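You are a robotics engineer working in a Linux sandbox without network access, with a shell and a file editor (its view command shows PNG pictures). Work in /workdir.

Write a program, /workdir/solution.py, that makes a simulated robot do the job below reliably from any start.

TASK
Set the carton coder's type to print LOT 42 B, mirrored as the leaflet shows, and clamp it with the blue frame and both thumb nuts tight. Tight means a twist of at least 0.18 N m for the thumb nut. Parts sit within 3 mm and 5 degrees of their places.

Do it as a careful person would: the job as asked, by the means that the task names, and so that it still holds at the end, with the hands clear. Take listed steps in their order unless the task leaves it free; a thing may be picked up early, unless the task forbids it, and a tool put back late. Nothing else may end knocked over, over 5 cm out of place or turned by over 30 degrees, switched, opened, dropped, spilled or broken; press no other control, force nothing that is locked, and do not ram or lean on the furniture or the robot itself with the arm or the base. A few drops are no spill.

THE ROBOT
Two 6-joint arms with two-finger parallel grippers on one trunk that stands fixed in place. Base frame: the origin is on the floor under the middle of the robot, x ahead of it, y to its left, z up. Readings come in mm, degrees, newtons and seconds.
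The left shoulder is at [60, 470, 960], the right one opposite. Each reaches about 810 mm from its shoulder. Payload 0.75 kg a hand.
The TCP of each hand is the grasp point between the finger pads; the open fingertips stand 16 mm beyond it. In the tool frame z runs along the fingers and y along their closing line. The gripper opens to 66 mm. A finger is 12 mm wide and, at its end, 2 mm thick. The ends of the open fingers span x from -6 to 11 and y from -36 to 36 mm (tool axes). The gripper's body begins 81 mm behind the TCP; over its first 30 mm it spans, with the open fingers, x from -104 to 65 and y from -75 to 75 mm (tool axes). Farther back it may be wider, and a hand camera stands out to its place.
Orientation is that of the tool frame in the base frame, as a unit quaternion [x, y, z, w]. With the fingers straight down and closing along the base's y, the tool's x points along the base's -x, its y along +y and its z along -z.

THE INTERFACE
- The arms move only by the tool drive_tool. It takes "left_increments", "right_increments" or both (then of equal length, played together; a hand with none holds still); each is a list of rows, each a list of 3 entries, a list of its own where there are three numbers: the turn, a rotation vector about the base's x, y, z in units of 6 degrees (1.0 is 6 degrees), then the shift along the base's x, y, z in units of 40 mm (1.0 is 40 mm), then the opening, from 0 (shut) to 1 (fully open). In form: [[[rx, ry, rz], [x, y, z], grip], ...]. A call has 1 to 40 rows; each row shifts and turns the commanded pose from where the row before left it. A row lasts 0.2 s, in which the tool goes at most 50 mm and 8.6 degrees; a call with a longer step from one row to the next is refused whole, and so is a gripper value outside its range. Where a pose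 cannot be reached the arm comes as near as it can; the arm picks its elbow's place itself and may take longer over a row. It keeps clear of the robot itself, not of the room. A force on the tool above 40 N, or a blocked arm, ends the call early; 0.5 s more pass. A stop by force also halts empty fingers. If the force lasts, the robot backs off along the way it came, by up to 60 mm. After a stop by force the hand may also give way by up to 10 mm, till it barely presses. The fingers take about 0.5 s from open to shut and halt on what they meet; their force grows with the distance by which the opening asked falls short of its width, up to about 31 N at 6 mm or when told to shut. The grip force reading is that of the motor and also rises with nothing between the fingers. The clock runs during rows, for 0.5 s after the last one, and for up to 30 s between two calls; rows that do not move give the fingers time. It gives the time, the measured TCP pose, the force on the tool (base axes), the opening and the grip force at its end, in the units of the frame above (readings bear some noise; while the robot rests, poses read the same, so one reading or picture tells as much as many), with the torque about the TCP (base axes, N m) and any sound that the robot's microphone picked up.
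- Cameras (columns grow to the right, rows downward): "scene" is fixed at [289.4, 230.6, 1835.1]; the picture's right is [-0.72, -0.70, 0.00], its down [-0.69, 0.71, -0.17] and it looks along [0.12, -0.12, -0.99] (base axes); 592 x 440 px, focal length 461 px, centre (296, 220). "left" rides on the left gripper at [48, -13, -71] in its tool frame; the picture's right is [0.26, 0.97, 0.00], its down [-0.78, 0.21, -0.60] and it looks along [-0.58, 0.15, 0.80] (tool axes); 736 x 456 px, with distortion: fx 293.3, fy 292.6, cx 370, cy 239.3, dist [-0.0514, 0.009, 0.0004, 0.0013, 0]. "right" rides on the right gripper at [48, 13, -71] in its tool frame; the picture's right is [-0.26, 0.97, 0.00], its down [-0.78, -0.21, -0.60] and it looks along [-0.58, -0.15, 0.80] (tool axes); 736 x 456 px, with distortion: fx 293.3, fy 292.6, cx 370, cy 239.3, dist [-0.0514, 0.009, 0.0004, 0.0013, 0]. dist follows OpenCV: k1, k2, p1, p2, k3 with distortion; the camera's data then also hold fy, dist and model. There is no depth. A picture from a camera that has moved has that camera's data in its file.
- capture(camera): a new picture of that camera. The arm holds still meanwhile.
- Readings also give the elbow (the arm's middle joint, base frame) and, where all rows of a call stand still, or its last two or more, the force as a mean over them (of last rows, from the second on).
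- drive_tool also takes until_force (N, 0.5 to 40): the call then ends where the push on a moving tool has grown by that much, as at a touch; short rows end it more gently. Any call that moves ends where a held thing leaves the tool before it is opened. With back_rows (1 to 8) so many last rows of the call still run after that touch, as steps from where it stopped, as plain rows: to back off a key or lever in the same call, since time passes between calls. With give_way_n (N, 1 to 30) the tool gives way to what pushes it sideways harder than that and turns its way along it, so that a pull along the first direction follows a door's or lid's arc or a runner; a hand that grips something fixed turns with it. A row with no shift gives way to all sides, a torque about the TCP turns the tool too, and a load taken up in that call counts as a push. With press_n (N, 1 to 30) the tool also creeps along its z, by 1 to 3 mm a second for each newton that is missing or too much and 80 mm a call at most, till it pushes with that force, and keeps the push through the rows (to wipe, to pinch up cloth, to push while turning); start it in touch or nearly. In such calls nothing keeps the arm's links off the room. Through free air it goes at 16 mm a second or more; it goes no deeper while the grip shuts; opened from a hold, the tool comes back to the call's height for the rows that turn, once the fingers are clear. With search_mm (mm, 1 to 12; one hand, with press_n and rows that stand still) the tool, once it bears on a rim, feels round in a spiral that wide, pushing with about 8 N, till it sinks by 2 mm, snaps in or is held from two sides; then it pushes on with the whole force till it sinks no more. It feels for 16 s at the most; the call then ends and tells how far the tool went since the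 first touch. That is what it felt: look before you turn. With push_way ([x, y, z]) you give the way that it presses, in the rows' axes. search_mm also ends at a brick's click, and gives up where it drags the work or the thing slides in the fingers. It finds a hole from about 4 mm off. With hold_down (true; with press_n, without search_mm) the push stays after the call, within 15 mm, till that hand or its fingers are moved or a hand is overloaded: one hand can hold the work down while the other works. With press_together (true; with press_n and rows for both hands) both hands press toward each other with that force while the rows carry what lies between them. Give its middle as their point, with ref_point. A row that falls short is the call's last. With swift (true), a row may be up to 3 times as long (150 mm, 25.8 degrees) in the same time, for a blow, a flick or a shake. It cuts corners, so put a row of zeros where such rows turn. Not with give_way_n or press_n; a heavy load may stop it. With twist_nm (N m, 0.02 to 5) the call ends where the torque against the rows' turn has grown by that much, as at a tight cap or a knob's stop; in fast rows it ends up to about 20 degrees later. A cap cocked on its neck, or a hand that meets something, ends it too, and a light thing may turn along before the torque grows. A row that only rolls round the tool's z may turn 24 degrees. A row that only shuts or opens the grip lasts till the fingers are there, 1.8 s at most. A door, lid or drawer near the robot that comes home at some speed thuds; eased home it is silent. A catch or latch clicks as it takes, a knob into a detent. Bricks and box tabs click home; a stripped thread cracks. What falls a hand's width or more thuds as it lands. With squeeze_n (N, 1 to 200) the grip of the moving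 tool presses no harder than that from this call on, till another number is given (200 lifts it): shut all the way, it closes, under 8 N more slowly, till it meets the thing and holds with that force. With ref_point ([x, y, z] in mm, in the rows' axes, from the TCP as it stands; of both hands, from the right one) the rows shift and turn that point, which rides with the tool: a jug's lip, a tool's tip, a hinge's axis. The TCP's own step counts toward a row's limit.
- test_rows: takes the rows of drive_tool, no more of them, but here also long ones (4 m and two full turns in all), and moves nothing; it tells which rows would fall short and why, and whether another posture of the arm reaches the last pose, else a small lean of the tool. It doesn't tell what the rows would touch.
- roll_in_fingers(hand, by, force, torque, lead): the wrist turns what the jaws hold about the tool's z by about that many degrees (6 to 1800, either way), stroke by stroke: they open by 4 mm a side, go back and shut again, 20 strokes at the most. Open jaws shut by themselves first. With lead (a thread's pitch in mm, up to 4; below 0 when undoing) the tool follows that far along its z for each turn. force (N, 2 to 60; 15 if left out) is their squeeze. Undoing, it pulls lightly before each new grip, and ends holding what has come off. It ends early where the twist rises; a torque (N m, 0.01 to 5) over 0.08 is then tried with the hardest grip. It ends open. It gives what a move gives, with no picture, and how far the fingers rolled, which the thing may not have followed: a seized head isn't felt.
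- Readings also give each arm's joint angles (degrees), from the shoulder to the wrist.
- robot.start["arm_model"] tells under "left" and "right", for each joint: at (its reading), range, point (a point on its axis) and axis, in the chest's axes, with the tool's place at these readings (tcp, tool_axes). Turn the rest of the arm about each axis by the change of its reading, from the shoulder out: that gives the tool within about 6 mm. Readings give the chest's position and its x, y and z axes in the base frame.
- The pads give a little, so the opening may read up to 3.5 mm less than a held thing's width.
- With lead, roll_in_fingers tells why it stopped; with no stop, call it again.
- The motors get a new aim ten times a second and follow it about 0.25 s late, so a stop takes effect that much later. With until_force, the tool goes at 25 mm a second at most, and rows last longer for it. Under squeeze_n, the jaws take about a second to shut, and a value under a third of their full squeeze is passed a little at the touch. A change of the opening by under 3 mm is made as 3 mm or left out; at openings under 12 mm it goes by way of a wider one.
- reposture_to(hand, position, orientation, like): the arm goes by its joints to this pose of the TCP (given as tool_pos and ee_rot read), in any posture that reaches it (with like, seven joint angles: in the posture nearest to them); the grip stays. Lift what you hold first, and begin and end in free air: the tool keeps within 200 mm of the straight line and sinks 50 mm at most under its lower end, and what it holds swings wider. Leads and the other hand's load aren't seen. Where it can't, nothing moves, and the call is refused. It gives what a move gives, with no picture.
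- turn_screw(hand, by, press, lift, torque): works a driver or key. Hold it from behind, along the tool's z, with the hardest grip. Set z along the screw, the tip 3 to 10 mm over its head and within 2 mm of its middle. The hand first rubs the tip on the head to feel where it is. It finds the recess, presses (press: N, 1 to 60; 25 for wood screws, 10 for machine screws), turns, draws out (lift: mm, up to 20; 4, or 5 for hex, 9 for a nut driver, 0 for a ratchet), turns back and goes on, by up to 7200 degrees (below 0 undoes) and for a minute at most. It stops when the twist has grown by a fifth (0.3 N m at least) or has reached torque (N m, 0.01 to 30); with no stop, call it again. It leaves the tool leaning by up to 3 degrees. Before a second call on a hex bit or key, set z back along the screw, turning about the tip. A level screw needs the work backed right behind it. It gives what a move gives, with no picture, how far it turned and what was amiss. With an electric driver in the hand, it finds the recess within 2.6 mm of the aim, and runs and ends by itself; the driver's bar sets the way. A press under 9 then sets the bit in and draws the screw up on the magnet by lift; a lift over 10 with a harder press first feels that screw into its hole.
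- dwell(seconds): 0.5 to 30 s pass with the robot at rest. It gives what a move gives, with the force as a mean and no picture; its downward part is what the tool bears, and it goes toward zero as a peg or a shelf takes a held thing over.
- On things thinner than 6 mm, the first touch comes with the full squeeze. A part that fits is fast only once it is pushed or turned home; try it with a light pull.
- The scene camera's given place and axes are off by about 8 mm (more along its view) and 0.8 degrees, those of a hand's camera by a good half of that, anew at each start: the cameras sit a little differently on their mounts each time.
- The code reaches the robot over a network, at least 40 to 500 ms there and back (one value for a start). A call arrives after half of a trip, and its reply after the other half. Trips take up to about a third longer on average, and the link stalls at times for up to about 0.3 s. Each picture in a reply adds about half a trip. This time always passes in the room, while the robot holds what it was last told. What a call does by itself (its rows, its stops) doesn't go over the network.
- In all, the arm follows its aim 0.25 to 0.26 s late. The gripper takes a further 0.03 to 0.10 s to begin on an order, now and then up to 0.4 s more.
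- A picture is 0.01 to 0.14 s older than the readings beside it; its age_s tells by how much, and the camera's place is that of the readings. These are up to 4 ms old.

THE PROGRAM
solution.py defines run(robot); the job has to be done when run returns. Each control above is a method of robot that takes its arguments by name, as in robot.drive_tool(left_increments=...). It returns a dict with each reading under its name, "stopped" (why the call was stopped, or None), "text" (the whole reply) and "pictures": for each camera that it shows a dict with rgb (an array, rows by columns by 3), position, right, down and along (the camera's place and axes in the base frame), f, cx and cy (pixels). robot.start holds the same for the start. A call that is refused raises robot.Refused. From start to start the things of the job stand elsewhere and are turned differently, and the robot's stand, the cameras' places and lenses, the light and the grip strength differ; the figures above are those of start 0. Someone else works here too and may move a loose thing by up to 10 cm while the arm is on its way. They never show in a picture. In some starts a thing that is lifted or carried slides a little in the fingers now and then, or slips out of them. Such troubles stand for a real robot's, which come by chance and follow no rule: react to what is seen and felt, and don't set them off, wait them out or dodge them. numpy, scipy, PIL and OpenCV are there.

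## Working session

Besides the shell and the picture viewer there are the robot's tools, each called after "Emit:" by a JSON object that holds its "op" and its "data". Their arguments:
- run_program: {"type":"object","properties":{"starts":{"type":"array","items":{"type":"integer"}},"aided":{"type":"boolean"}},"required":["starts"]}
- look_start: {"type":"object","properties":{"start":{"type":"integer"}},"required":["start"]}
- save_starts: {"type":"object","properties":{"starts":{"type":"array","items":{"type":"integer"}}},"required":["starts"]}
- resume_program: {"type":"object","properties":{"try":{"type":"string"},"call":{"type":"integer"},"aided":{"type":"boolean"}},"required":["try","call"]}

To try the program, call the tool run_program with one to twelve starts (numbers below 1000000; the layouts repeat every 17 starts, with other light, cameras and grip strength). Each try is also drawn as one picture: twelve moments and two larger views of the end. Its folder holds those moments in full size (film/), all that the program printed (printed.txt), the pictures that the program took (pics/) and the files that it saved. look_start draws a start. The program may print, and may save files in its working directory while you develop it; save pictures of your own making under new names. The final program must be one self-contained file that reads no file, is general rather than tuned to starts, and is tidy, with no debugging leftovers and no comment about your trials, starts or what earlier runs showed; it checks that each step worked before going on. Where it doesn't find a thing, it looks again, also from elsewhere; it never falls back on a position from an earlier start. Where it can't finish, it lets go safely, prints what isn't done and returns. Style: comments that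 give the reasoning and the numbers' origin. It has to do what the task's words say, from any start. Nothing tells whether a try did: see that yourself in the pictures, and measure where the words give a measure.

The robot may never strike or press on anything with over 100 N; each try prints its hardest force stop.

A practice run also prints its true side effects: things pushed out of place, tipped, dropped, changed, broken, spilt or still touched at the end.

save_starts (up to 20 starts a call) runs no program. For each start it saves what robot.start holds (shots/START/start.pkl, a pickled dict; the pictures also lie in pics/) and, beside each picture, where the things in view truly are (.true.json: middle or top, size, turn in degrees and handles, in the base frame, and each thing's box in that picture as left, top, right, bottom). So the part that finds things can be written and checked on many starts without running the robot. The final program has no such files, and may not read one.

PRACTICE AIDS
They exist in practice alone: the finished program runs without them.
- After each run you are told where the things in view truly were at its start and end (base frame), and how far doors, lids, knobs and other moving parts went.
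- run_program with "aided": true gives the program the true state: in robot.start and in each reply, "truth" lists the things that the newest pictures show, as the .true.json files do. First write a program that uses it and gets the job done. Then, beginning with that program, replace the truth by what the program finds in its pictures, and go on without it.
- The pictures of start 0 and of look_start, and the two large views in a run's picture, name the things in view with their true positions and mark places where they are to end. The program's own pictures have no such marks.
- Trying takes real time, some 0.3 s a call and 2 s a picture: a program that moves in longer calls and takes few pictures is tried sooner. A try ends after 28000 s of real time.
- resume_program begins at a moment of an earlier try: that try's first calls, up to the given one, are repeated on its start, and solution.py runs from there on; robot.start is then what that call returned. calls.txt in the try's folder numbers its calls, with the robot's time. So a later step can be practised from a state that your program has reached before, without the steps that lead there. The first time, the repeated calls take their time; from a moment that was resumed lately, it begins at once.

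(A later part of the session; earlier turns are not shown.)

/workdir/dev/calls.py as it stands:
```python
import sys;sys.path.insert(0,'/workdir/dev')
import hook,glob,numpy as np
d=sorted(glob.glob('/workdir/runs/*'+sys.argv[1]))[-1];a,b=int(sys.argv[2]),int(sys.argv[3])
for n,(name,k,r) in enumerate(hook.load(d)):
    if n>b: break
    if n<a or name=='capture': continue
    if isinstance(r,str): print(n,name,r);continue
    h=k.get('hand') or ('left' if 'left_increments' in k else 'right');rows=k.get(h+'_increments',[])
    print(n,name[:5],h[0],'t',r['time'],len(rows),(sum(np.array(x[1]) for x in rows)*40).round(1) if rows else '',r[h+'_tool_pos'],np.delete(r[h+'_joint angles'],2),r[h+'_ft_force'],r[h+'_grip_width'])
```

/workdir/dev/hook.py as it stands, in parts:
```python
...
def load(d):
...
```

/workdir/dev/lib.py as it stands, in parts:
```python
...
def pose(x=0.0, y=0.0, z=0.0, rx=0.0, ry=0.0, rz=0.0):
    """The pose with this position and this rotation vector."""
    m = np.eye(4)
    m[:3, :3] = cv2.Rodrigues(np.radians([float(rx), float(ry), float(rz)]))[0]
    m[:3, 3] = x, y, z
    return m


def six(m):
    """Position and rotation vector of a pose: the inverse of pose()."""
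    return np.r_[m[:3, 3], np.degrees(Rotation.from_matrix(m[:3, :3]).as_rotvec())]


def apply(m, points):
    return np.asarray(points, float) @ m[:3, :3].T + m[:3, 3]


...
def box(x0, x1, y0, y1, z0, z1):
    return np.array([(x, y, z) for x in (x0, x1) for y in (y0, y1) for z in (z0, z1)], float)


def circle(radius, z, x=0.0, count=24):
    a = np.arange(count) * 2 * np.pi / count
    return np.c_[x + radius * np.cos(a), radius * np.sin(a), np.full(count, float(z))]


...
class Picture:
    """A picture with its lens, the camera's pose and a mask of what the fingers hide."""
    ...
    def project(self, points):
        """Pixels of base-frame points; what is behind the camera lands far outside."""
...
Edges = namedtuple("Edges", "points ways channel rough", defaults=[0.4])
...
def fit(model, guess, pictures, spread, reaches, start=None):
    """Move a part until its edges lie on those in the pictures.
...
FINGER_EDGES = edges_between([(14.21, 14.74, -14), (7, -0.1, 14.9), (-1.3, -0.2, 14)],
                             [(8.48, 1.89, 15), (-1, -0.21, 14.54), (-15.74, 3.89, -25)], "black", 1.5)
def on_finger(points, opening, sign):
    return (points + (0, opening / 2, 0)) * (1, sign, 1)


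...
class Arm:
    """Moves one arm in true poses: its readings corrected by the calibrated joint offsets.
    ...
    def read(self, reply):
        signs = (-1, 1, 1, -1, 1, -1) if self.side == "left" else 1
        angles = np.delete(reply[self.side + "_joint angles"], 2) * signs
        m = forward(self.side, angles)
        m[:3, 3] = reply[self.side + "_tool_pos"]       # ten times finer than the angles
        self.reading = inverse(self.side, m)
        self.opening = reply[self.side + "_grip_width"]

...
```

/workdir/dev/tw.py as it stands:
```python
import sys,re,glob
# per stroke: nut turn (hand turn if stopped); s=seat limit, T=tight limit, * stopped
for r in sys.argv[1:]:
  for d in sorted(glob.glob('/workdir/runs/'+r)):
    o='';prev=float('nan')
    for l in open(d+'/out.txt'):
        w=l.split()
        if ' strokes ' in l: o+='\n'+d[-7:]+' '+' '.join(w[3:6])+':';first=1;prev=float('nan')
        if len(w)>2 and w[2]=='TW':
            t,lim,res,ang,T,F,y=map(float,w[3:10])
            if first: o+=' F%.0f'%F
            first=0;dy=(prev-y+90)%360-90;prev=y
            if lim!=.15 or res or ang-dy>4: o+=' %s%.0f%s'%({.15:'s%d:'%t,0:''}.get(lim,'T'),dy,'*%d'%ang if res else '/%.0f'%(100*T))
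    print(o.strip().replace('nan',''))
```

Emit:
{"op": "run_program", "data": {"starts": [1,5,8,12,13,14,15,16], "aided": true}}

```text
start 1: the program ran to its end; ended at 1454 s after 580 calls; force stops 0; side effects: coder nut0 is still touched; picture: runs/031_start1/film.png
truly, at the start (base frame, mm): letter b type block middle [510.0, 46.0, 762.0], turned -119.0 degrees; figure two type block middle [463.0, 118.0, 762.0], turned -29.0 degrees; figure four type block middle [452.0, -96.0, 764.0], turned -109.0 degrees; word lot type block middle [312.0, 143.0, 762.0], turned 81.0 degrees; clamp frame middle [365.0, -240.0, 763.0], turned -69.0 degrees; thumb nut middle [487.0, 286.0, 760.0], turned 19.0 degrees; thumb nut middle [482.0, 218.0, 760.0], turned -107.0 degrees; letter a type block middle [365.0, 156.0, 770.0], turned -90.0 degrees; figure one type block middle [366.0, 41.0, 770.0], turned -90.0 degrees; type board middle [366.0, 56.0, 752.0], turned -90.0 degrees; figure seven type block middle [367.0, -50.0, 770.0], turned -90.0 degrees; marker cap middle [608.0, 182.0, 756.0], turned 8.0 degrees; frame rest middle [365.0, -240.0, 754.0], turned -69.0 degrees; marker pen middle [616.0, 130.0, 757.0], turned 8.0 degrees; type holder middle [502.0, -118.0, 770.0], turned -90.0 degrees; leaflet middle [553.0, -436.0, 881.0], turned -135.0 degrees
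truly, at the end (base frame, mm): letter b type block middle [502.0, -39.0, 776.0], turned -89.0 degrees; figure two type block middle [502.0, -56.0, 776.0], turned -90.0 degrees; figure four type block middle [502.0, -71.0, 776.0], turned -90.0 degrees; word lot type block middle [503.0, -97.0, 776.0], turned -90.0 degrees; clamp frame middle [503.0, -72.0, 774.0], turned 90.0 degrees; thumb nut middle [502.0, -3.0, 789.0], turned -91.0 degrees; type holder middle [503.0, -118.0, 771.0], turned -90.0 degrees; figure seven type block middle [367.0, -50.0, 770.0], turned -90.0 degrees; figure one type block middle [366.0, 41.0, 770.0], turned -90.0 degrees; type board middle [366.0, 56.0, 752.0], turned -90.0 degrees; marker pen middle [616.0, 130.0, 757.0], turned 8.0 degrees; letter a type block middle [365.0, 156.0, 770.0], turned -90.0 degrees; marker cap middle [608.0, 182.0, 756.0], turned 8.0 degrees; packing slip middle [721.0, 49.0, 749.0], turned 95.0 degrees; frame rest middle [365.0, -241.0, 754.0], turned -69.0 degrees; rear open box lid middle [737.0, -202.0, 864.0], turned to 115.0 degrees (shut 0.0, open 115.0)
truly, parts that move: rear open box tuck flap turns from 10 (shut) to 80 (open) degrees: 62 at the start, 62 to 62 on the way, 62 at the end; rear open box lid turns from 0 (shut) to 115 (open) degrees: 115 at the start, 115 to 115 on the way, 115 at the end; rear open box right dust flap turns from 0 (shut) to 150 (open) degrees: 112 at the start, 112 to 112 on the way, 112 at the end; rear open box left dust flap turns from 0 (shut) to 150 (open) degrees: 112 at the start, 112 to 112 on the way, 112 at the end

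start 5: the program ran to its end; ended at 1429 s after 675 calls; force stops 0; side effects: none; picture: runs/031_start5/film.png
truly, at the start (base frame, mm): letter b type block middle [355.0, 372.0, 770.0], turned 160.0 degrees; figure two type block middle [453.0, 225.0, 773.0], turned -54.0 degrees; figure four type block middle [491.0, 233.0, 773.0], turned 15.0 degrees; word lot type block middle [433.0, 62.0, 773.0], turned 8.0 degrees; clamp frame middle [405.0, -179.0, 775.0], turned -88.0 degrees; thumb nut middle [416.0, 401.0, 772.0], turned 51.0 degrees; thumb nut middle [548.0, 206.0, 772.0], turned -97.0 degrees; letter a type block middle [359.0, 267.0, 781.0], turned -86.0 degrees; figure seven type block middle [375.0, 62.0, 781.0], turned -86.0 degrees; figure one type block middle [368.0, 152.0, 781.0], turned -86.0 degrees; type board middle [366.0, 167.0, 764.0], turned -86.0 degrees; frame rest middle [405.0, -179.0, 766.0], turned -88.0 degrees; type holder middle [515.0, 3.0, 781.0], turned -86.0 degrees; marker cap middle [599.0, 310.0, 768.0], turned 12.0 degrees; marker pen middle [611.0, 259.0, 769.0], turned 12.0 degrees
truly, at the end (base frame, mm): letter b type block middle [509.0, 82.0, 787.0], turned -86.0 degrees; figure two type block middle [510.0, 66.0, 787.0], turned -86.0 degrees; figure four type block middle [512.0, 51.0, 787.0], turned -86.0 degrees; word lot type block middle [513.0, 25.0, 787.0], turned -86.0 degrees; clamp frame middle [512.0, 49.0, 784.0], turned 94.0 degrees; thumb nut middle [506.0, 118.0, 799.0], turned 142.0 degrees; thumb nut middle [517.0, -22.0, 799.0], turned -151.0 degrees; letter a type block middle [359.0, 267.0, 781.0], turned -86.0 degrees; leaflet middle [588.0, -310.0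, 892.0], turned -131.0 degrees; frame rest middle [405.0, -179.0, 766.0], turned -88.0 degrees; type board middle [366.0, 167.0, 764.0], turned -86.0 degrees; figure one type block middle [368.0, 152.0, 781.0], turned -86.0 degrees
truly, parts that move: rear open box tuck flap turns from 10 (shut) to 80 (open) degrees: 62 at the start, 62 to 62 on the way, 62 at the end; rear open box lid turns from 0 (shut) to 115 (open) degrees: 115 at the start, 115 to 115 on the way, 115 at the end; rear open box right dust flap turns from 0 (shut) to 150 (open) degrees: 112 at the start, 112 to 112 on the way, 112 at the end

start 8: the program ran to its end; ended at 1376 s after 601 calls; force stops 0; side effects: none; picture: runs/031_start8/film.png
truly, at the start (base frame, mm): letter b type block middle [269.0, 337.0, 771.0], turned 138.0 degrees; figure two type block middle [412.0, 192.0, 771.0], turned -34.0 degrees; figure four type block middle [367.0, 143.0, 771.0], turned -90.0 degrees; word lot type block middle [419.0, 297.0, 771.0], turned 44.0 degrees; clamp frame middle [366.0, -228.0, 773.0], turned -71.0 degrees; thumb nut middle [339.0, 332.0, 770.0], turned 52.0 degrees; thumb nut middle [243.0, 281.0, 770.0], turned -100.0 degrees; figure seven type block middle [324.0, -2.0, 779.0], turned -85.0 degrees; figure one type block middle [316.0, 89.0, 779.0], turned -85.0 degrees; type holder middle [465.0, -59.0, 780.0], turned -85.0 degrees; type board middle [314.0, 104.0, 762.0], turned -85.0 degrees; letter a type block middle [305.0, 203.0, 779.0], turned -85.0 degrees; frame rest middle [366.0, -228.0, 764.0], turned -71.0 degrees; marker cap middle [545.0, 249.0, 766.0], turned 13.0 degrees; marker pen middle [558.0, 198.0, 767.0], turned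 13.0 degrees; rear open box tuck flap middle [687.0, -127.0, 930.0], turned to 62.0 degrees (shut 10.0, open 80.0)
truly, at the end (base frame, mm): letter b type block middle [458.0, 20.0, 785.0], turned -85.0 degrees; figure two type block middle [459.0, 4.0, 785.0], turned -85.0 degrees; figure four type block middle [460.0, -11.0, 785.0], turned -85.0 degrees; word lot type block middle [463.0, -37.0, 785.0], turned -85.0 degrees; clamp frame middle [461.0, -14.0, 782.0], turned 95.0 degrees; thumb nut middle [467.0, -84.0, 797.0], turned -164.0 degrees; thumb nut middle [455.0, 56.0, 798.0], turned 123.0 degrees; leaflet middle [541.0, -371.0, 890.0], turned -130.0 degrees; letter a type block middle [305.0, 203.0, 779.0], turned -85.0 degrees; frame rest middle [365.0, -229.0, 764.0], turned -71.0 degrees
truly, parts that move: rear open box tuck flap turns from 10 (shut) to 80 (open) degrees: 62 at the start, 62 to 62 on the way, 62 at the end; rear open box lid turns from 0 (shut) to 115 (open) degrees: 115 at the start, 115 to 115 on the way, 115 at the end; rear open box right dust flap turns from 0 (shut) to 150 (open) degrees: 112 at the start, 112 to 112 on the way, 112 at the end; rear open box left dust flap turns from 0 (shut) to 150 (open) degrees: 112 at the start, 112 to 112 on the way, 112 at the end

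start 12: the program ran to its end; ended at 175 s after 74 calls; force stops 0; side effects: none; picture: runs/031_start12/film.png
truly, at the start (base frame, mm): letter b type block middle [481.0, 57.0, 758.0], turned -115.0 degrees; figure two type block middle [461.0, 175.0, 758.0], turned 83.0 degrees; figure four type block middle [451.0, -53.0, 758.0], turned -19.0 degrees; word lot type block middle [533.0, 274.0, 758.0], turned -65.0 degrees; clamp frame middle [459.0, -198.0, 760.0], turned -109.0 degrees; thumb nut middle [458.0, 102.0, 757.0], turned -110.0 degrees; thumb nut middle [312.0, 302.0, 757.0], turned -20.0 degrees; figure seven type block middle [403.0, 57.0, 766.0], turned -84.0 degrees; frame rest middle [459.0, -198.0, 751.0], turned -109.0 degrees; figure one type block middle [393.0, 148.0, 766.0], turned -84.0 degrees; type board middle [391.0, 162.0, 749.0], turned -84.0 degrees; type holder middle [545.0, 3.0, 767.0], turned -84.0 degrees; letter a type block middle [380.0, 262.0, 766.0], turned -84.0 degrees; leaflet middle [628.0, -307.0, 878.0], turned -129.0 degrees; rear open box tuck flap middle [768.0, -61.0, 917.0], turned to 62.0 degrees (shut 10.0, open 80.0)
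truly, at the end (base frame, mm): letter b type block middle [481.0, 57.0, 758.0], turned -115.0 degrees; figure two type block middle [461.0, 175.0, 758.0], turned 83.0 degrees; figure four type block middle [451.0, -53.0, 758.0], turned -19.0 degrees; word lot type block middle [533.0, 274.0, 758.0], turned -65.0 degrees; clamp frame middle [459.0, -198.0, 760.0], turned -109.0 degrees; thumb nut middle [458.0, 102.0, 757.0], turned -110.0 degrees; thumb nut middle [312.0, 302.0, 757.0], turned -20.0 degrees; letter a type block middle [380.0, 262.0, 766.0], turned -84.0 degrees
truly, parts that move: rear open box tuck flap turns from 10 (shut) to 80 (open) degrees: 62 at the start, 62 to 62 on the way, 62 at the end; rear open box lid turns from 0 (shut) to 115 (open) degrees: 115 at the start, 115 to 115 on the way, 115 at the end; rear open box right dust flap turns from 0 (shut) to 150 (open) degrees: 112 at the start, 112 to 112 on the way, 112 at the end
Trying again: the LOT is not to be seen
Trying again: the LOT is not to be seen
Trying again: the LOT is not to be seen
Trying again: the LOT is not to be seen
Trying again: the LOT is not to be seen
Trying again: the LOT is not to be seen
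Trying again: the LOT is not to be seen
Trying again: the LOT is not to be seen
Trying again: the LOT is not to be seen
Trying again: the LOT is not to be seen
Trying again: the LOT is not to be seen
Trying again: the LOT is not to be seen
Giving up: the LOT is not to be seen.  Not done: the LOT is not in its place, the 4 is not in its place, the 2 is not in its place, the B is not in its place, the frame is not in its place, the nut is not in its place, the nut is not in its place, a nut is not tight, a nut is not tight.

start 13: the program ran to its end; ended at 1838 s after 816 calls; force stops 0; side effects: none; picture: runs/031_start13/film.png
truly, at the start (base frame, mm): letter b type block middle [345.0, -42.0, 772.0], turned 77.0 degrees; figure two type block middle [588.0, 294.0, 772.0], turned 73.0 degrees; figure four type block middle [498.0, 203.0, 772.0], turned 81.0 degrees; word lot type block middle [518.0, 271.0, 772.0], turned -71.0 degrees; clamp frame middle [421.0, -129.0, 773.0], turned -92.0 degrees; thumb nut middle [486.0, 64.0, 770.0], turned -11.0 degrees; thumb nut middle [347.0, 135.0, 770.0], turned 114.0 degrees; frame rest middle [421.0, -129.0, 764.0], turned -92.0 degrees; figure seven type block middle [414.0, 37.0, 780.0], turned -88.0 degrees; type holder middle [552.0, -27.0, 780.0], turned -88.0 degrees; figure one type block middle [411.0, 128.0, 780.0], turned -88.0 degrees; leaflet middle [613.0, -343.0, 891.0], turned -133.0 degrees; type board middle [410.0, 143.0, 762.0], turned -88.0 degrees
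truly, at the end (base frame, mm): letter b type block middle [549.0, 53.0, 786.0], turned -88.0 degrees; figure two type block middle [550.0, 35.0, 786.0], turned -88.0 degrees; figure four type block middle [550.0, 20.0, 786.0], turned -88.0 degrees; word lot type block middle [551.0, -6.0, 786.0], turned -88.0 degrees; clamp frame middle [551.0, 18.0, 783.0], turned -88.0 degrees; thumb nut middle [548.0, 88.0, 798.0], turned -33.0 degrees; thumb nut middle [553.0, -52.0, 798.0], turned -72.0 degrees; letter a type block middle [406.0, 243.0, 780.0], turned -88.0 degrees; leaflet middle [613.0, -343.0, 891.0], turned -133.0 degrees
truly, parts that move: rear open box tuck flap turns from 10 (shut) to 80 (open) degrees: 62 at the start, 62 to 62 on the way, 62 at the end; rear open box lid turns from 0 (shut) to 115 (open) degrees: 115 at the start, 115 to 115 on the way, 115 at the end; rear open box right dust flap turns from 0 (shut) to 150 (open) degrees: 112 at the start, 112 to 112 on the way, 112 at the end
Trying again: the left arm halted: stopped in row 11 (left hand): the held thing left the tool; the commanded pose is now the measured one

start 14: the program ran to its end; ended at 802 s after 343 calls; force stops 0; side effects: coder nut0 is still touched; picture: runs/031_start14/film.png
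truly, at the start (base frame, mm): letter b type block middle [267.0, -40.0, 769.0], turned 18.0 degrees; figure two type block middle [351.0, 404.0, 769.0], turned -142.0 degrees; figure four type block middle [464.0, 258.0, 769.0], turned 121.0 degrees; word lot type block middle [528.0, 166.0, 771.0], turned 54.0 degrees; clamp frame middle [328.0, -165.0, 771.0], turned -89.0 degrees; thumb nut middle [412.0, 88.0, 768.0], turned 152.0 degrees; thumb nut middle [361.0, -39.0, 768.0], turned 61.0 degrees; figure seven type block middle [342.0, 83.0, 777.0], turned -94.0 degrees; figure one type block middle [348.0, 173.0, 777.0], turned -94.0 degrees; type board middle [348.0, 188.0, 760.0], turned -94.0 degrees; letter a type block middle [355.0, 288.0, 777.0], turned -94.0 degrees; type holder middle [472.0, 5.0, 778.0], turned -94.0 degrees; frame rest middle [328.0, -165.0, 762.0], turned -89.0 degrees; marker pen middle [604.0, 245.0, 765.0], turned 4.0 degrees; leaflet middle [500.0, -315.0, 889.0], turned -139.0 degrees; marker cap middle [599.0, 297.0, 764.0], turned 4.0 degrees
truly, at the end (base frame, mm): letter b type block middle [477.0, 82.0, 783.0], turned -93.0 degrees; figure two type block middle [476.0, 66.0, 783.0], turned -93.0 degrees; figure four type block middle [475.0, 51.0, 783.0], turned -93.0 degrees; word lot type block middle [474.0, 25.0, 783.0], turned -93.0 degrees; clamp frame middle [476.0, 51.0, 781.0], turned 87.0 degrees; thumb nut middle [471.0, -20.0, 796.0], turned 75.0 degrees; thumb nut middle [361.0, -39.0, 768.0], turned 61.0 degrees; type holder middle [472.0, 5.0, 778.0], turned -93.0 degrees; figure seven type block middle [342.0, 83.0, 777.0], turned -94.0 degrees; frame rest middle [329.0, -166.0, 762.0], turned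 -89.0 degrees; figure one type block middle [348.0, 173.0, 777.0], turned -94.0 degrees; rear open box lid middle [701.0, -95.0, 871.0], turned to 115.0 degrees (shut 0.0, open 115.0); rear open box tuck flap middle [681.0, -97.0, 928.0], turned to 62.0 degrees (shut 10.0, open 80.0); type board middle [348.0, 188.0, 760.0], turned -94.0 degrees; leaflet middle [500.0, -315.0, 889.0], turned -139.0 degrees; marker pen middle [604.0, 245.0, 765.0], turned 4.0 degrees
truly, parts that move: rear open box tuck flap turns from 10 (shut) to 80 (open) degrees: 62 at the start, 62 to 62 on the way, 62 at the end; rear open box lid turns from 0 (shut) to 115 (open) degrees: 115 at the start, 115 to 115 on the way, 115 at the end; rear open box right dust flap turns from 0 (shut) to 150 (open) degrees: 112 at the start, 112 to 112 on the way, 112 at the end

start 15: the program ran to its end; ended at 1443 s after 587 calls; force stops 0; side effects: none; picture: runs/031_start15/film.png
truly, at the start (base frame, mm): letter b type block middle [411.0, 165.0, 760.0], turned -128.0 degrees; figure two type block middle [345.0, -72.0, 754.0], turned 169.0 degrees; figure four type block middle [403.0, 27.0, 760.0], turned 86.0 degrees; word lot type block middle [527.0, 287.0, 760.0], turned -167.0 degrees; clamp frame middle [299.0, -196.0, 762.0], turned -94.0 degrees; thumb nut middle [445.0, 112.0, 759.0], turned -105.0 degrees; thumb nut middle [446.0, 231.0, 759.0], turned -132.0 degrees; figure seven type block middle [345.0, 15.0, 768.0], turned -96.0 degrees; figure one type block middle [354.0, 106.0, 768.0], turned -96.0 degrees; letter a type block middle [366.0, 220.0, 768.0], turned -96.0 degrees; frame rest middle [299.0, -196.0, 753.0], turned -94.0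 degrees; type holder middle [473.0, -67.0, 769.0], turned -96.0 degrees; type board middle [356.0, 121.0, 751.0], turned -96.0 degrees; rear open box tuck flap middle [678.0, -177.0, 919.0], turned to 62.0 degrees (shut 10.0, open 80.0); leaflet middle [489.0, -389.0, 879.0], turned -141.0 degrees; rear open box lid middle [697.0, -176.0, 862.0], turned to 115.0 degrees (shut 0.0, open 115.0)
truly, at the end (base frame, mm): letter b type block middle [481.0, 11.0, 774.0], turned -96.0 degrees; figure two type block middle [479.0, -6.0, 774.0], turned -96.0 degrees; figure four type block middle [478.0, -21.0, 774.0], turned -96.0 degrees; word lot type block middle [475.0, -47.0, 774.0], turned -96.0 degrees; clamp frame middle [478.0, -22.0, 771.0], turned 84.0 degrees; thumb nut middle [470.0, -92.0, 786.0], turned 63.0 degrees; thumb nut middle [485.0, 47.0, 786.0], turned 7.0 degrees; leaflet middle [489.0, -389.0, 879.0], turned -141.0 degrees; letter a type block middle [366.0, 220.0, 768.0], turned -96.0 degrees; frame rest middle [301.0, -196.0, 753.0], turned -93.0 degrees
truly, parts that move: rear open box tuck flap turns from 10 (shut) to 80 (open) degrees: 62 at the start, 62 to 62 on the way, 62 at the end; rear open box lid turns from 0 (shut) to 115 (open) degrees: 115 at the start, 115 to 115 on the way, 115 at the end; rear open box right dust flap turns from 0 (shut) to 150 (open) degrees: 112 at the start, 112 to 112 on the way, 112 at the end

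start 16: the program ran to its end; ended at 1126 s after 476 calls; force stops 0; side effects: coder nut1 is still touched; picture: runs/031_start16/film.png
truly, at the start (base frame, mm): letter b type block middle [403.0, 157.0, 766.0], turned -106.0 degrees; figure two type block middle [405.0, 27.0, 766.0], turned 139.0 degrees; figure four type block middle [394.0, 73.0, 766.0], turned -147.0 degrees; word lot type block middle [478.0, 179.0, 766.0], turned -71.0 degrees; clamp frame middle [395.0, -188.0, 768.0], turned -80.0 degrees; thumb nut middle [371.0, 276.0, 765.0], turned -177.0 degrees; thumb nut middle [479.0, 295.0, 765.0], turned 104.0 degrees; figure seven type block middle [347.0, 30.0, 774.0], turned -81.0 degrees; frame rest middle [395.0, -188.0, 759.0], turned -80.0 degrees; type holder middle [491.0, -16.0, 775.0], turned -81.0 degrees; figure one type block middle [332.0, 119.0, 774.0], turned -81.0 degrees; letter a type block middle [313.0, 233.0, 774.0], turned -81.0 degrees; type board middle [329.0, 134.0, 757.0], turned -81.0 degrees; leaflet middle [590.0, -323.0, 886.0], turned -126.0 degrees; marker cap middle [549.0, 296.0, 761.0], turned 17.0 degrees; marker pen middle [566.0, 247.0, 762.0], turned 17.0 degrees
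truly, at the end (base frame, mm): letter b type block middle [478.0, 61.0, 781.0], turned -81.0 degrees; figure two type block middle [481.0, 45.0, 781.0], turned -81.0 degrees; figure four type block middle [483.0, 29.0, 781.0], turned -81.0 degrees; word lot type block middle [488.0, 4.0, 781.0], turned -81.0 degrees; clamp frame middle [484.0, 29.0, 778.0], turned 99.0 degrees; thumb nut middle [494.0, -41.0, 793.0], turned 20.0 degrees; thumb nut middle [472.0, 97.0, 793.0], turned 12.0 degrees; type holder middle [491.0, -16.0, 775.0], turned -81.0 degrees; figure one type block middle [332.0, 119.0, 774.0], turned -81.0 degrees; figure seven type block middle [347.0, 30.0, 774.0], turned -81.0 degrees; type board middle [329.0, 134.0, 757.0], turned -81.0 degrees; marker pen middle [566.0, 247.0, 762.0], turned 17.0 degrees; letter a type block middle [313.0, 233.0, 774.0], turned -81.0 degrees; marker cap middle [549.0, 296.0, 761.0], turned 17.0 degrees; packing slip middle [681.0, 182.0, 753.0], turned 104.0 degrees; frame rest middle [395.0, -188.0, 759.0], turned -80.0 degrees
truly, parts that move: rear open box tuck flap turns from 10 (shut) to 80 (open) degrees: 62 at the start, 62 to 62 on the way, 62 at the end; rear open box lid turns from 0 (shut) to 115 (open) degrees: 115 at the start, 115 to 115 on the way, 115 at the end; rear open box right dust flap turns from 0 (shut) to 150 (open) degrees: 112 at the start, 112 to 112 on the way, 112 at the end
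```

```bash
cd /workdir; python3 dev/tw.py '031*'
```

```text
_start1 right 0.00 180: F34 s2244:13*13 s2254:1*10 5/25 5/44 6/50 T2*2 5/33 1/31 1/18
_start1 right -22.50 60: F33 s2136:17/11 s2208:12/27 s2213:6*6

start13 right -22.50 45: F21 s2184:17/5 s2256:13/14 s2261:6*6 s2270:2*8 8/25 5/36 4/28 T1/36 0/15 1/32 1/38 T0*20 1/16 0/22 1/27
start13 left -22.50 90: F21 s2136:19/16 s2208:12/30 s2215:7*7 s2237:20*22 0/14 1/30 5/35 T2*2 14/39 5/42 0/25
start13 right -22.50 45: F20 s2477:*1 s2477:0*0 0/15 0/19 0/34 T0*1 0/21 0/18 1/26
start14 right -15.00 90: F23 s2232:11/20 s2236:5*4
start15 right 0.00 180: F29 s2222:9*15 s2228:4*5 6/20 3/21 1/30 T1*3 6/37 2/37 1/26
start15 left -15.00 120: F29 s2136:18/15 s2172:12*13 s2194:21*22 16/29 14/40 6/37 T4*3 11/50 6/49 5/42
start15 right 0.00 180: F29 s2350:*12 s2360:0*9 0/42 0/34 1/35 T0*13 0/45 1/38 0/27
start16 right -15.00 90: F33 s2248:14*17 s2251:2*3 16/42 11/57 3/54 T0*1 1/21 1/40 0/55
start16 left 0.00 180: F33 s2168:9*9
_start5 right -22.50 60: F33 s2253:16*22 s2255:4*2 16/40 6/47 5/56 T1*1 2/31 0/23 1/49
_start5 left 0.00 180: F33 s2157:21*21 s2161:5*5 17/33 8/41 6/44 T3*2 13/48 6/51 4/59
_start5 right -22.50 60: F33 s2365:*1 s2367:0*2 1/34 0/25 0/38 T0*2 1/40 0/30 0/38
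_start8 right 0.00 180: F24 s2237:7*6 s2241:2*4 11/34 4/40 5/45 T1*1 1/21 0/27 1/34
_start8 left -7.50 120: F24 s2136:19/19 s2199:4*15 s2201:3*2 7/30 7/32 4/25 T0*8 7/40 6/44 5/51
_start8 right 0.00 180: F24 s2353:*2 s2354:0*1 0/23 0/22 1/39 T0*2 0/18 0/16 0/36
```

```bash
cd /workdir && for s in 1 14 16; do tail -3 runs/031_start$s/out.txt | cut -c1-330; done; cat runs/031_start12/out.txt | cut -c1-170 | head -50
```

```text
[579 1452s] far off [ 2.28 -5.93  5.23]
[580 1454s] CRASH TypeError("unsupported operand type(s) for +: 'NoneType' and 'float'") 
 [('run', 1931), ('work', 1710), ('next_step', 1722), ('tighten', 1917), ('tighten', 1673), ('run_down', 1664), ('stroke', 1644), ('wring', 854)]
[342 801s] far off [ 0.57 -6.57 -3.9 ]
[343 802s] CRASH TypeError("unsupported operand type(s) for +: 'NoneType' and 'float'") 
 [('run', 1931), ('work', 1710), ('next_step', 1722), ('tighten', 1917), ('tighten', 1673), ('run_down', 1664), ('stroke', 1644), ('wring', 854)]
[475 1125s] far off [-3.7   1.09 -5.85]
[476 1126s] CRASH TypeError("unsupported operand type(s) for +: 'NoneType' and 'float'") 
 [('run', 1931), ('work', 1710), ('next_step', 1722), ('tighten', 1917), ('tighten', 1673), ('run_down', 1664), ('stroke', 1644), ('wring', 854)]
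[25 35s] holder right 0.99 186 [-1.95  6.46 -9.39 -1.84 -0.58 -0.08] [41. 38. 63. 17. 54. 98.]
[28 47s] holder right 0.98 197 [-4.85  1.38  3.57  0.27  0.84  0.3 ] [  57.   34.   84.  -47.   28. -140.]
[30 52s] holder right 0.88 181 [ 0.02 -1.37 -0.6  -0.2   0.15  0.03] [  38.   52.   46.    5.   61. -104.]
[32 55s] holder right 0.99 204 [-0.08 -0.04  0.67 -0.3  -0.19 -0.09] [ 61.  51.  51. -45.  67. -73.]
[34 59s] holder right 0.71 143 [ 0.28  2.58 -1.68  0.56  0.51  0.64] [ 53.  38.  71. -16.  45. -15.]
[36 66s] holder right 0.98 204 [ 0.53  0.05 -0.19  0.16 -0.01  0.09] [ 47.  31.  91.   2.  13. 153.]
[38 69s] holder right 0.97 205 [-0.28 -1.07 -0.41 -0.06  0.03  0.05] [37. 35. 84. 48. 29. 89.]
[42 76s] spot [ 469. -184.  755.] frame 0.94 [ 460.77 -197.41  758.55] 3
[45 85s] far off [1.29 2.82 7.3 ]
[46 85s] spot [459. 168. 743.] 2 0.84 [461.21 176.56 757.88] 1
[51 97s] spot [388. 155. 743.] 1 0.83 [393.98 148.89 765.92] 1
[51 97s] spot [480.  51. 743.] B 0.83 [482.95  59.25 758.33] 3
[51 97s] spot [406.  60. 743.] 7 0.83 [405.77  58.24 765.86] 1
[53 110s] spot [449. -58. 743.] 4 0.82 [453.17 -53.01 758.48] 0
[55 117s] spot [373. 209. 743.] 1 0.18 [366.7  226.47 740.1 ] 180
[59 128s] spot [373. 209. 743.] 2 0.15 [368.28 223.43 766.96] 1
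[59 128s] spot [376. 187. 743.] 1 0.16 [368.98 208.   753.51] 3
[63 143s] spot [376. 187. 743.] 1 0.11 [372.47 201.65 764.39] 13
[63 143s] spot [384. 112. 743.] 1 0.14 [382.74  98.16 753.7 ] 0
[67 156s] spot [384. 112. 743.] 1 0.11 [379.34 126.35 757.3 ] 2
[67 156s] spot [457. 107. 743.] nut 0.85 [458.86 105.09 757.14] 6
[69 163s] spot [317. 287. 743.] nut 0.64 [313.48 293.93 762.51] 66
[73 168s] spot [313. 294. 743.] nut 0.96 [312.02 302.73 758.72] 1
[73 168s] parts frame 0.94 2, 2 0.84 0, B 0.83 2, 7 0.83 0, 1 0.83 1, 4 0.82 0, nut 0.96 1, nut 0.85 6,
[73 168s] STATE 0 False
[73 168s] parts
[73 168s] TROUBLE the LOT is not to be seen
[73 168s] STATE 0 True
[73 168s] parts
[73 168s] TROUBLE the LOT is not to be seen
[73 168s] STATE 0 True
[73 168s] parts
[73 168s] TROUBLE the LOT is not to be seen
[73 168s] STATE 0 True
[73 168s] parts
[73 168s] TROUBLE the LOT is not to be seen
[73 168s] STATE 0 True
[73 168s] parts
[73 168s] TROUBLE the LOT is not to be seen
[73 168s] STATE 0 True
[73 168s] parts
[73 168s] TROUBLE the LOT is not to be seen
[73 168s] STATE 0 True
[73 168s] parts
[73 168s] TROUBLE the LOT is not to be seen
[73 168s] STATE 0 True
[73 168s] parts
[73 168s] TROUBLE the LOT is not to be seen
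[73 168s] STATE 0 True
[73 168s] parts
```

```bash
cd /workdir && cat dev/dbg.py | head -60; sed -n 1,26p runs/031_start12/calls.txt | tr '\n' ';'; ls runs/031_start12/pics | grep png | head -14 | tr '\n' ' '; cat > tmp/m1.py <<'E'
import sys;sys.path.insert(0,'/workdir/dev')
import hook,glob,cv2
from lib import *
import lib
out=[]
for d in sorted(glob.glob('/workdir/runs/'+sys.argv[1])):
  L=hook.load(d);start=next(L)[2];last=start;done={}
  class R: pass
  R.start=start
  for n,(name,k,r) in enumerate(L,1):
    if n>45: break
    if name!='capture': last=r;continue
    c=k['camera']
    if c=='scene' or done.get(c,0)>=int(sys.argv[2]): continue
    done[c]=done.get(c,0)+1
    a=Arm(R,c);a.read(last);p=Picture(r['pictures'][c]);p.camera=a.mount
    def fingers(_): return [Edges(on_finger(FINGER_EDGES.points,a.opening,s),FINGER_EDGES.ways*(s,1,s),'black') for s in(-1,1)]
    f=max((fit(fingers,pose(*s),[p],(6,6,6,.3,.3,.3),(16,8,4,2)) for s in box(-3,3,-3,3,-3,3)),key=lambda f:f.count)
    print(d[-10:],n,c,round(f.share,2),f.count,six(f.pose).round(1),a.opening)
    im=p.rgb[...,::-1].copy()
    for m,col in((f.pose,(0,0,255)),(pose(),(0,255,0))):
        for e in fingers(0):
            for u in p.project(apply(m,e.points)): cv2.circle(im,tuple(map(int,u.round())),1,col,-1)
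    out.append(im)
if len(out)>=4: cv2.imwrite('/workdir/tmp/a.png',np.vstack([np.hstack(out[:2]),np.hstack(out[2:4])]))
E
python3 tmp/m1.py 031_start12 4
```

```text
import sys,pickle,glob;sys.path.insert(0,'/workdir/dev')
from lib import *
np.set_printoptions(suppress=True,precision=2,linewidth=200)
def grid(ims,cols,f='/workdir/tmp/a.png'):
    ims=list(ims)
    while len(ims)%cols: ims.append(ims[0]*0)
    cv2.imwrite(f,np.vstack([np.hstack(ims[i:i+cols]) for i in range(0,len(ims),cols)]))
def crop(p,at,half,out=256,marks=(),text='',gamma=1):
    "view of +-half mm round base point; marks: (model,pose)"
    c=p.project(at);s=half*p.focal[0]/max(20,((np.array(at)-p.camera[:3,3])@p.camera[:3,2]));k=out/2/s
    A=np.float32([[k,0,out/2-k*c[0]],[0,k,out/2-k*c[1]]])
    im=cv2.warpAffine(np.ascontiguousarray(p.rgb[...,::-1]),A,(out,out),flags=cv2.INTER_CUBIC)
    if gamma!=1: im=(255*(im/255)**gamma).astype(np.uint8)
    for (model,m),col in zip(marks,[(0,0,255),(0,255,0),(255,0,255),(255,255,0)]*5):
        for e in model(apply(inv(m),p.camera[:3,3])):
            P=apply(m,e.points)
            for u in p.project(P[p.sees(P)]): cv2.circle(im,tuple(np.round((A@np.r_[u,1])*16).astype(int)),12,col,-1,cv2.LINE_AA,4)
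    cv2.putText(im,text,(2,12),0,.42,(0,255,255),1)
    return im
def old(run,cam):
    L=pickle.load(open(f'/workdir/runs/{run}/log.pkl','rb'));o=[]
    for i,e in enumerate(L):
        if e[0]=='cap' and e[1]==cam:
            p=Picture(e[2]['pictures'][cam]);p.r=r=e[3];p.tag=L[i+1][1] if i+1<len(L) and L[i+1][0]=='obj' else None;o.append(p)
            q=np.array(r[cam+'_joint angles'])[[0,1,3,4,5,6]]*([-1,1,1,-1,1,-1] if cam=='left' else 1)
            m=forward(cam,q);m[:3,3]=r[cam+'_tool_pos'];p.q=inverse(cam,m);p.w=r[cam+'_grip_width']
    return o
def pic(d):
    p=Picture.__new__(Picture);vars(p).update(d);p.channels={};return p
def records(run,name):
    for d in sorted(glob.glob(f'/workdir/runs/{run}')):
        try: f=open(d+'/'+name+'.pkl','rb')
        except OSError: continue
        while 1:
            try: yield (d.split('/')[-1].replace('_start','_'),*pickle.load(f))
            except (EOFError,pickle.UnpicklingError): break
NAMES={'word lot':'LOT','figure four':'4','figure two':'2','letter b':'B','figure seven':'7','figure one':'1','letter a':'A','thumb nut':'nut','clamp frame':'frame'}
def truth_at(T,at,stuff=None,within=25):
    c=[(norm(np.array(t['centre'][:2])-at[:2]),NAMES[t['name'].replace(' type block','')],t) for t in T.values() if t['name'].replace(' type block','') in NAMES]
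    c=[x for x in c if stuff is None or {'nut':'dark','frame':'paint'}.get(x[1],'brass')==stuff]
    c=min(c,key=lambda x:x[0],default=None)
    return c[1:] if c and c[0]<within else (None,None)
1 2.1 s reposture_to;2 4.1 s reposture_to;3 4.4 s capture;4 9.5 s reposture_to;5 9.8 s capture;6 14.9 s drive_tool;7 15.1 s capture;8 15.6 s capture;9 17.5 s drive_tool;10 17.9 s capture;11 18.4 s capture;12 20.3 s drive_tool;13 20.6 s capture;14 21.1 s capture;15 23.0 s drive_tool;16 23.4 s capture;17 23.8 s capture;18 25.9 s drive_tool;19 26.1 s capture;20 26.5 s capture;21 30.7 s drive_tool;22 35.0 s drive_tool;23 35.3 s capture;24 35.8 s capture;25 36.3 s capture;26 45.3 s drive_tool;000_left.png 000_right.png 000_scene.png 003_scene.png 006_left.png 009_left.png 010_left.png 012_left.png 013_left.png 016_left.png 017_left.png 019_left.png 020_left.png 023_left.png 31_start12 5 left 0.65 69 [ 8.1 -3.3 -1.6 -0.  -0.4 -0.8] 66.0
31_start12 7 left 0.58 62 [ 8.8 -2.8 -3.8 -0.  -0.4 -0.6] 66.0
31_start12 8 left 0.58 61 [ 8.5 -3.  -2.8  0.  -0.4 -0.7] 66.0
31_start12 10 left 0.58 61 [ 8.3 -3.2 -2.1  0.  -0.4 -0.8] 66.0
31_start12 23 right 1.0 106 [ 8.   2.8 -5.3 -0.  -0.3  0.2] 66.0
31_start12 24 right 1.0 106 [ 8.   2.8 -5.3 -0.  -0.3  0.2] 66.0
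31_start12 25 right 1.0 106 [ 8.   2.8 -5.3 -0.  -0.3  0.2] 66.0
31_start12 28 right 0.93 99 [ 8.   2.8 -5.3 -0.  -0.3  0.3] 66.0
```

View /workdir/tmp/a.png

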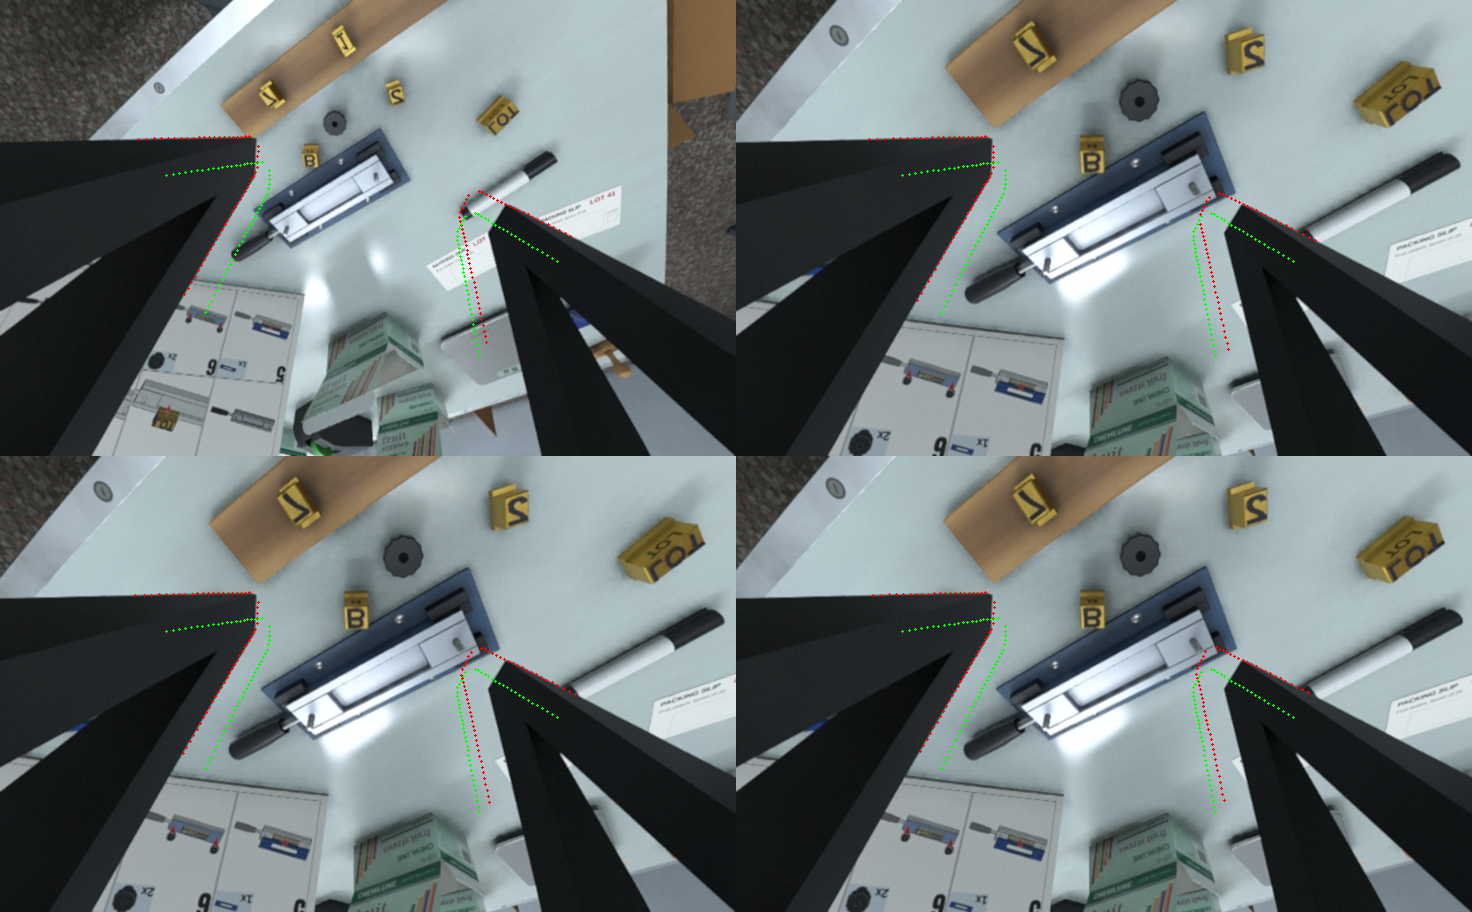

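```bash
cd /workdir && cat > tmp/m2.py <<'E'
import sys;sys.path.insert(0,'/workdir/dev')
import glob,pickle,time
from lib import *
np.set_printoptions(suppress=True,precision=2,linewidth=200)
O=[];t=time.time()
for f in sorted(glob.glob('/workdir/shots/*/start.pkl'))[int(sys.argv[1])::2]:
  class R: start=pickle.load(open(f,'rb'))
  for c in('left','right'):
    a=Arm(R,c);p=Picture(R.start['pictures'][c]);p.camera=a.mount
    E=[Edges(on_finger(FINGER_EDGES.points,a.opening,s),FINGER_EDGES.ways*(s,1,s),'black') for s in(-1,1)]
    best=max((fit(lambda _:E,pose(*s),[p],(6,6,6,.3,.3,.3),(16,8,4,2)) for s in np.mgrid[-12:13:6,-12:13:6,-12:13:8].reshape(3,-1).T),key=lambda f:f.count)
    O.append(np.r_[best.share,best.count,six(best.pose)])
    if best.share<.8 or abs(O[-1][2:5]).max()>10: print(f.split('/')[-2],c,O[-1])
O=np.array(O);print(len(O),O.mean(0),O.std(0),abs(O).max(0),(time.time()-t)/len(O))
E
export OMP_NUM_THREADS=1; python3 tmp/m2.py 0 > tmp/m0.txt & python3 tmp/m2.py 1 > tmp/m1.txt; wait; cat tmp/m0.txt tmp/m1.txt
```

```text
12 left [  1.   106.    12.57   0.03 -15.85  -0.35  -0.04   0.44]
134 left [  0.98 104.    -8.37  -1.66  12.94   0.06  -0.01  -0.28]
136 right [  0.99 105.   -10.98  -3.61  11.49   0.02  -0.23   0.1 ]
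158 right [  1.   106.   -11.18   0.32   1.06   0.08  -0.08  -0.17]
19 right [  1.   106.    -2.98  -6.48  12.31  -0.02  -0.04  -0.04]
26 right [  1.   106.    -5.58  -4.54  10.54  -0.21  -0.18   0.34]
118 [  0.98 104.4   -0.75  -0.19   1.64   0.02  -0.05   0.01] [0.02 2.04 4.36 2.94 4.85 0.21 0.15 0.25] [  1.   106.    12.57   8.77  15.85   0.56   0.42   0.61] 0.6597787182209855
100 right [  1.   106.     6.84  -2.51 -12.85   0.16  -0.11  -0.2 ]
111 left [  0.99 105.    -4.28   2.66  10.56   0.05  -0.02  -0.  ]
113 right [  1.   106.   -10.47  -3.4    9.82   0.01  -0.27  -0.02]
133 right [  0.95 101.   -11.47  -2.83   5.04  -0.33   0.13   0.07]
140 right [  0.99 105.    -9.71   0.54  11.13  -0.01  -0.28  -0.07]
27 left [ 0.83 88.   10.52 -5.63 -7.26 -0.25  0.08 -0.73]
116 [  0.98 104.14  -0.04   0.32   0.68   0.03  -0.02  -0.03] [0.02 2.52 4.19 3.01 4.49 0.22 0.16 0.24] [  1.   106.    11.47   9.85  12.85   0.51   0.46   0.73] 0.6388778049370338
```

```bash
cd /workdir && for s in 5 8 13 15; do awk '/ strokes /{n++; if(n==2)a=last; f=1} / TW /{last=$2" "$10; if(f&&n==3)print a" -> "last; f=0}' runs/031_start$s/out.txt; done; grep -E "TW|far off" runs/031_start16/out.txt | tail -8; python3 dev/calls.py 031_start16 470 476; python3 dev/calls.py 031_start14 337 343
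```

```text
939s] -148.00 -> 1364s] -148.00
811s] -163.00 -> 1316s] -163.00
1262s] -71.00 -> 1770s] -71.00
904s] 65.00 -> 1374s] 65.00
[448 1075s] TW 2040.00 0.15 0 24 0.15 32.80 137.00 [ 1.  -1.2  0.8] 24.40
[452 1082s] TW 2064.00 0.15 0 24 0.15 33.60 114.00 [ 0.9 -0.9  1.7] 24.30
[456 1090s] TW 2088.00 0.15 0 24 0.13 33.30 90.00 [ 0.8 -0.8  2.7] 24.60
[460 1098s] TW 2112.00 0.15 0 24 0.16 32.70 66.00 [-0.2 -0.5  1.9] 24.80
[464 1106s] TW 2136.00 0.15 0 24 0.25 33.20 43.00 [ 0.2 -0.5  2.7] 24.60
[468 1115s] TW 2160.00 0.15 0 24 0.19 33.00 20.00 [ 1.4 -0.5  2.8] 24.20
[472 1121s] TW 2168.98 0.15 1 9 -0.13 33.00 11.00 [-0.1 -0.5  1.6] 24.40
[475 1125s] far off [-3.7   1.09 -5.85]
470 drive l t 1118.0 7 [-0.9  0.9 -1.4] [469.9, 96.9, 817.0] [ 41.   48.6  60.3   3.9  69.4 160.5] [-2.1, 2.3, -2.0] 38.2
471 drive l t 1119.2 2 [0 0 0] [469.6, 96.7, 817.1] [ 41.   48.6  60.3   3.9  69.4 160.8] [-0.5, -0.1, -0.6] 24.4
472 drive l t 1121.2 8 [1.2 0.4 0. ] [469.7, 96.8, 817.1] [ 41.   48.6  60.3   3.9  69.4 151.7] [0.0, -1.0, 0.5] 24.4
473 drive l t 1122.3 2 [0 0 0] [469.7, 96.8, 817.1] [ 41.   48.6  60.3   3.9  69.5 152.1] [0.7, -1.1, 0.0] 38.4
474 repos l t 1123.1 0  [467.1, 96.9, 811.9] [ 41.2  48.7  61.3   3.9  68.5 152.8] [8.0, -4.5, -0.8] 38.4
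475 drive l t 1124.7 5 [ 0.2 -0.   4. ] [465.8, 97.7, 809.5] [ 41.4  48.4  62.2   3.3  67.7 162.3] [10.4, -7.5, -2.9] 38.4
476 drive l t 1125.8 2 [0 0 0] [467.1, 98.7, 809.9] [ 41.2  48.3  62.3   3.4  67.6 162.3] [8.2, -5.2, -0.1] 24.4
337 drive r t 794.0 7 [-0.4  0.1  0.5] [471.8, -21.9, 814.7] [ 43.8  56.2  47.2  11.8  67.3 -51.1] [-9.7, -8.9, 1.3] 38.5
338 drive r t 795.2 2 [0 0 0] [471.5, -21.9, 814.5] [ 43.8  56.3  47.1  11.9  67.4 -51.2] [-11.5, -11.2, 2.6] 24.5
339 drive r t 796.5 8 [-0.2 -0.1 -0.5] [471.0, -22.4, 814.5] [ 44.1  55.5  48.6  11.1  66.2 -46.8] [-9.9, -9.3, -1.7] 24.5
340 drive r t 798.5 2 [0 0 0] [470.9, -22.7, 814.4] [ 44.1  55.5  48.6  11.   66.2 -46.9] [1.8, 1.1, -0.2] 38.5
341 repos r t 799.3 0  [472.2, -25.2, 814.4] [ 43.8  55.5  48.6  11.2  66.5 -47.3] [7.1, 7.3, -1.0] 38.5
342 drive r t 800.9 5 [ 1.8 -1.4 -5.8] [471.8, -29.0, 810.8] [ 43.2  55.2  49.9  12.6  65.9 -52.4] [-8.7, -7.2, 0.9] 38.5
343 drive r t 802.1 2 [0 0 0] [471.5, -29.1, 810.8] [ 43.2  55.2  49.9  12.6  66.1 -52.4] [-11.2, -8.8, 0.1] 24.2
```

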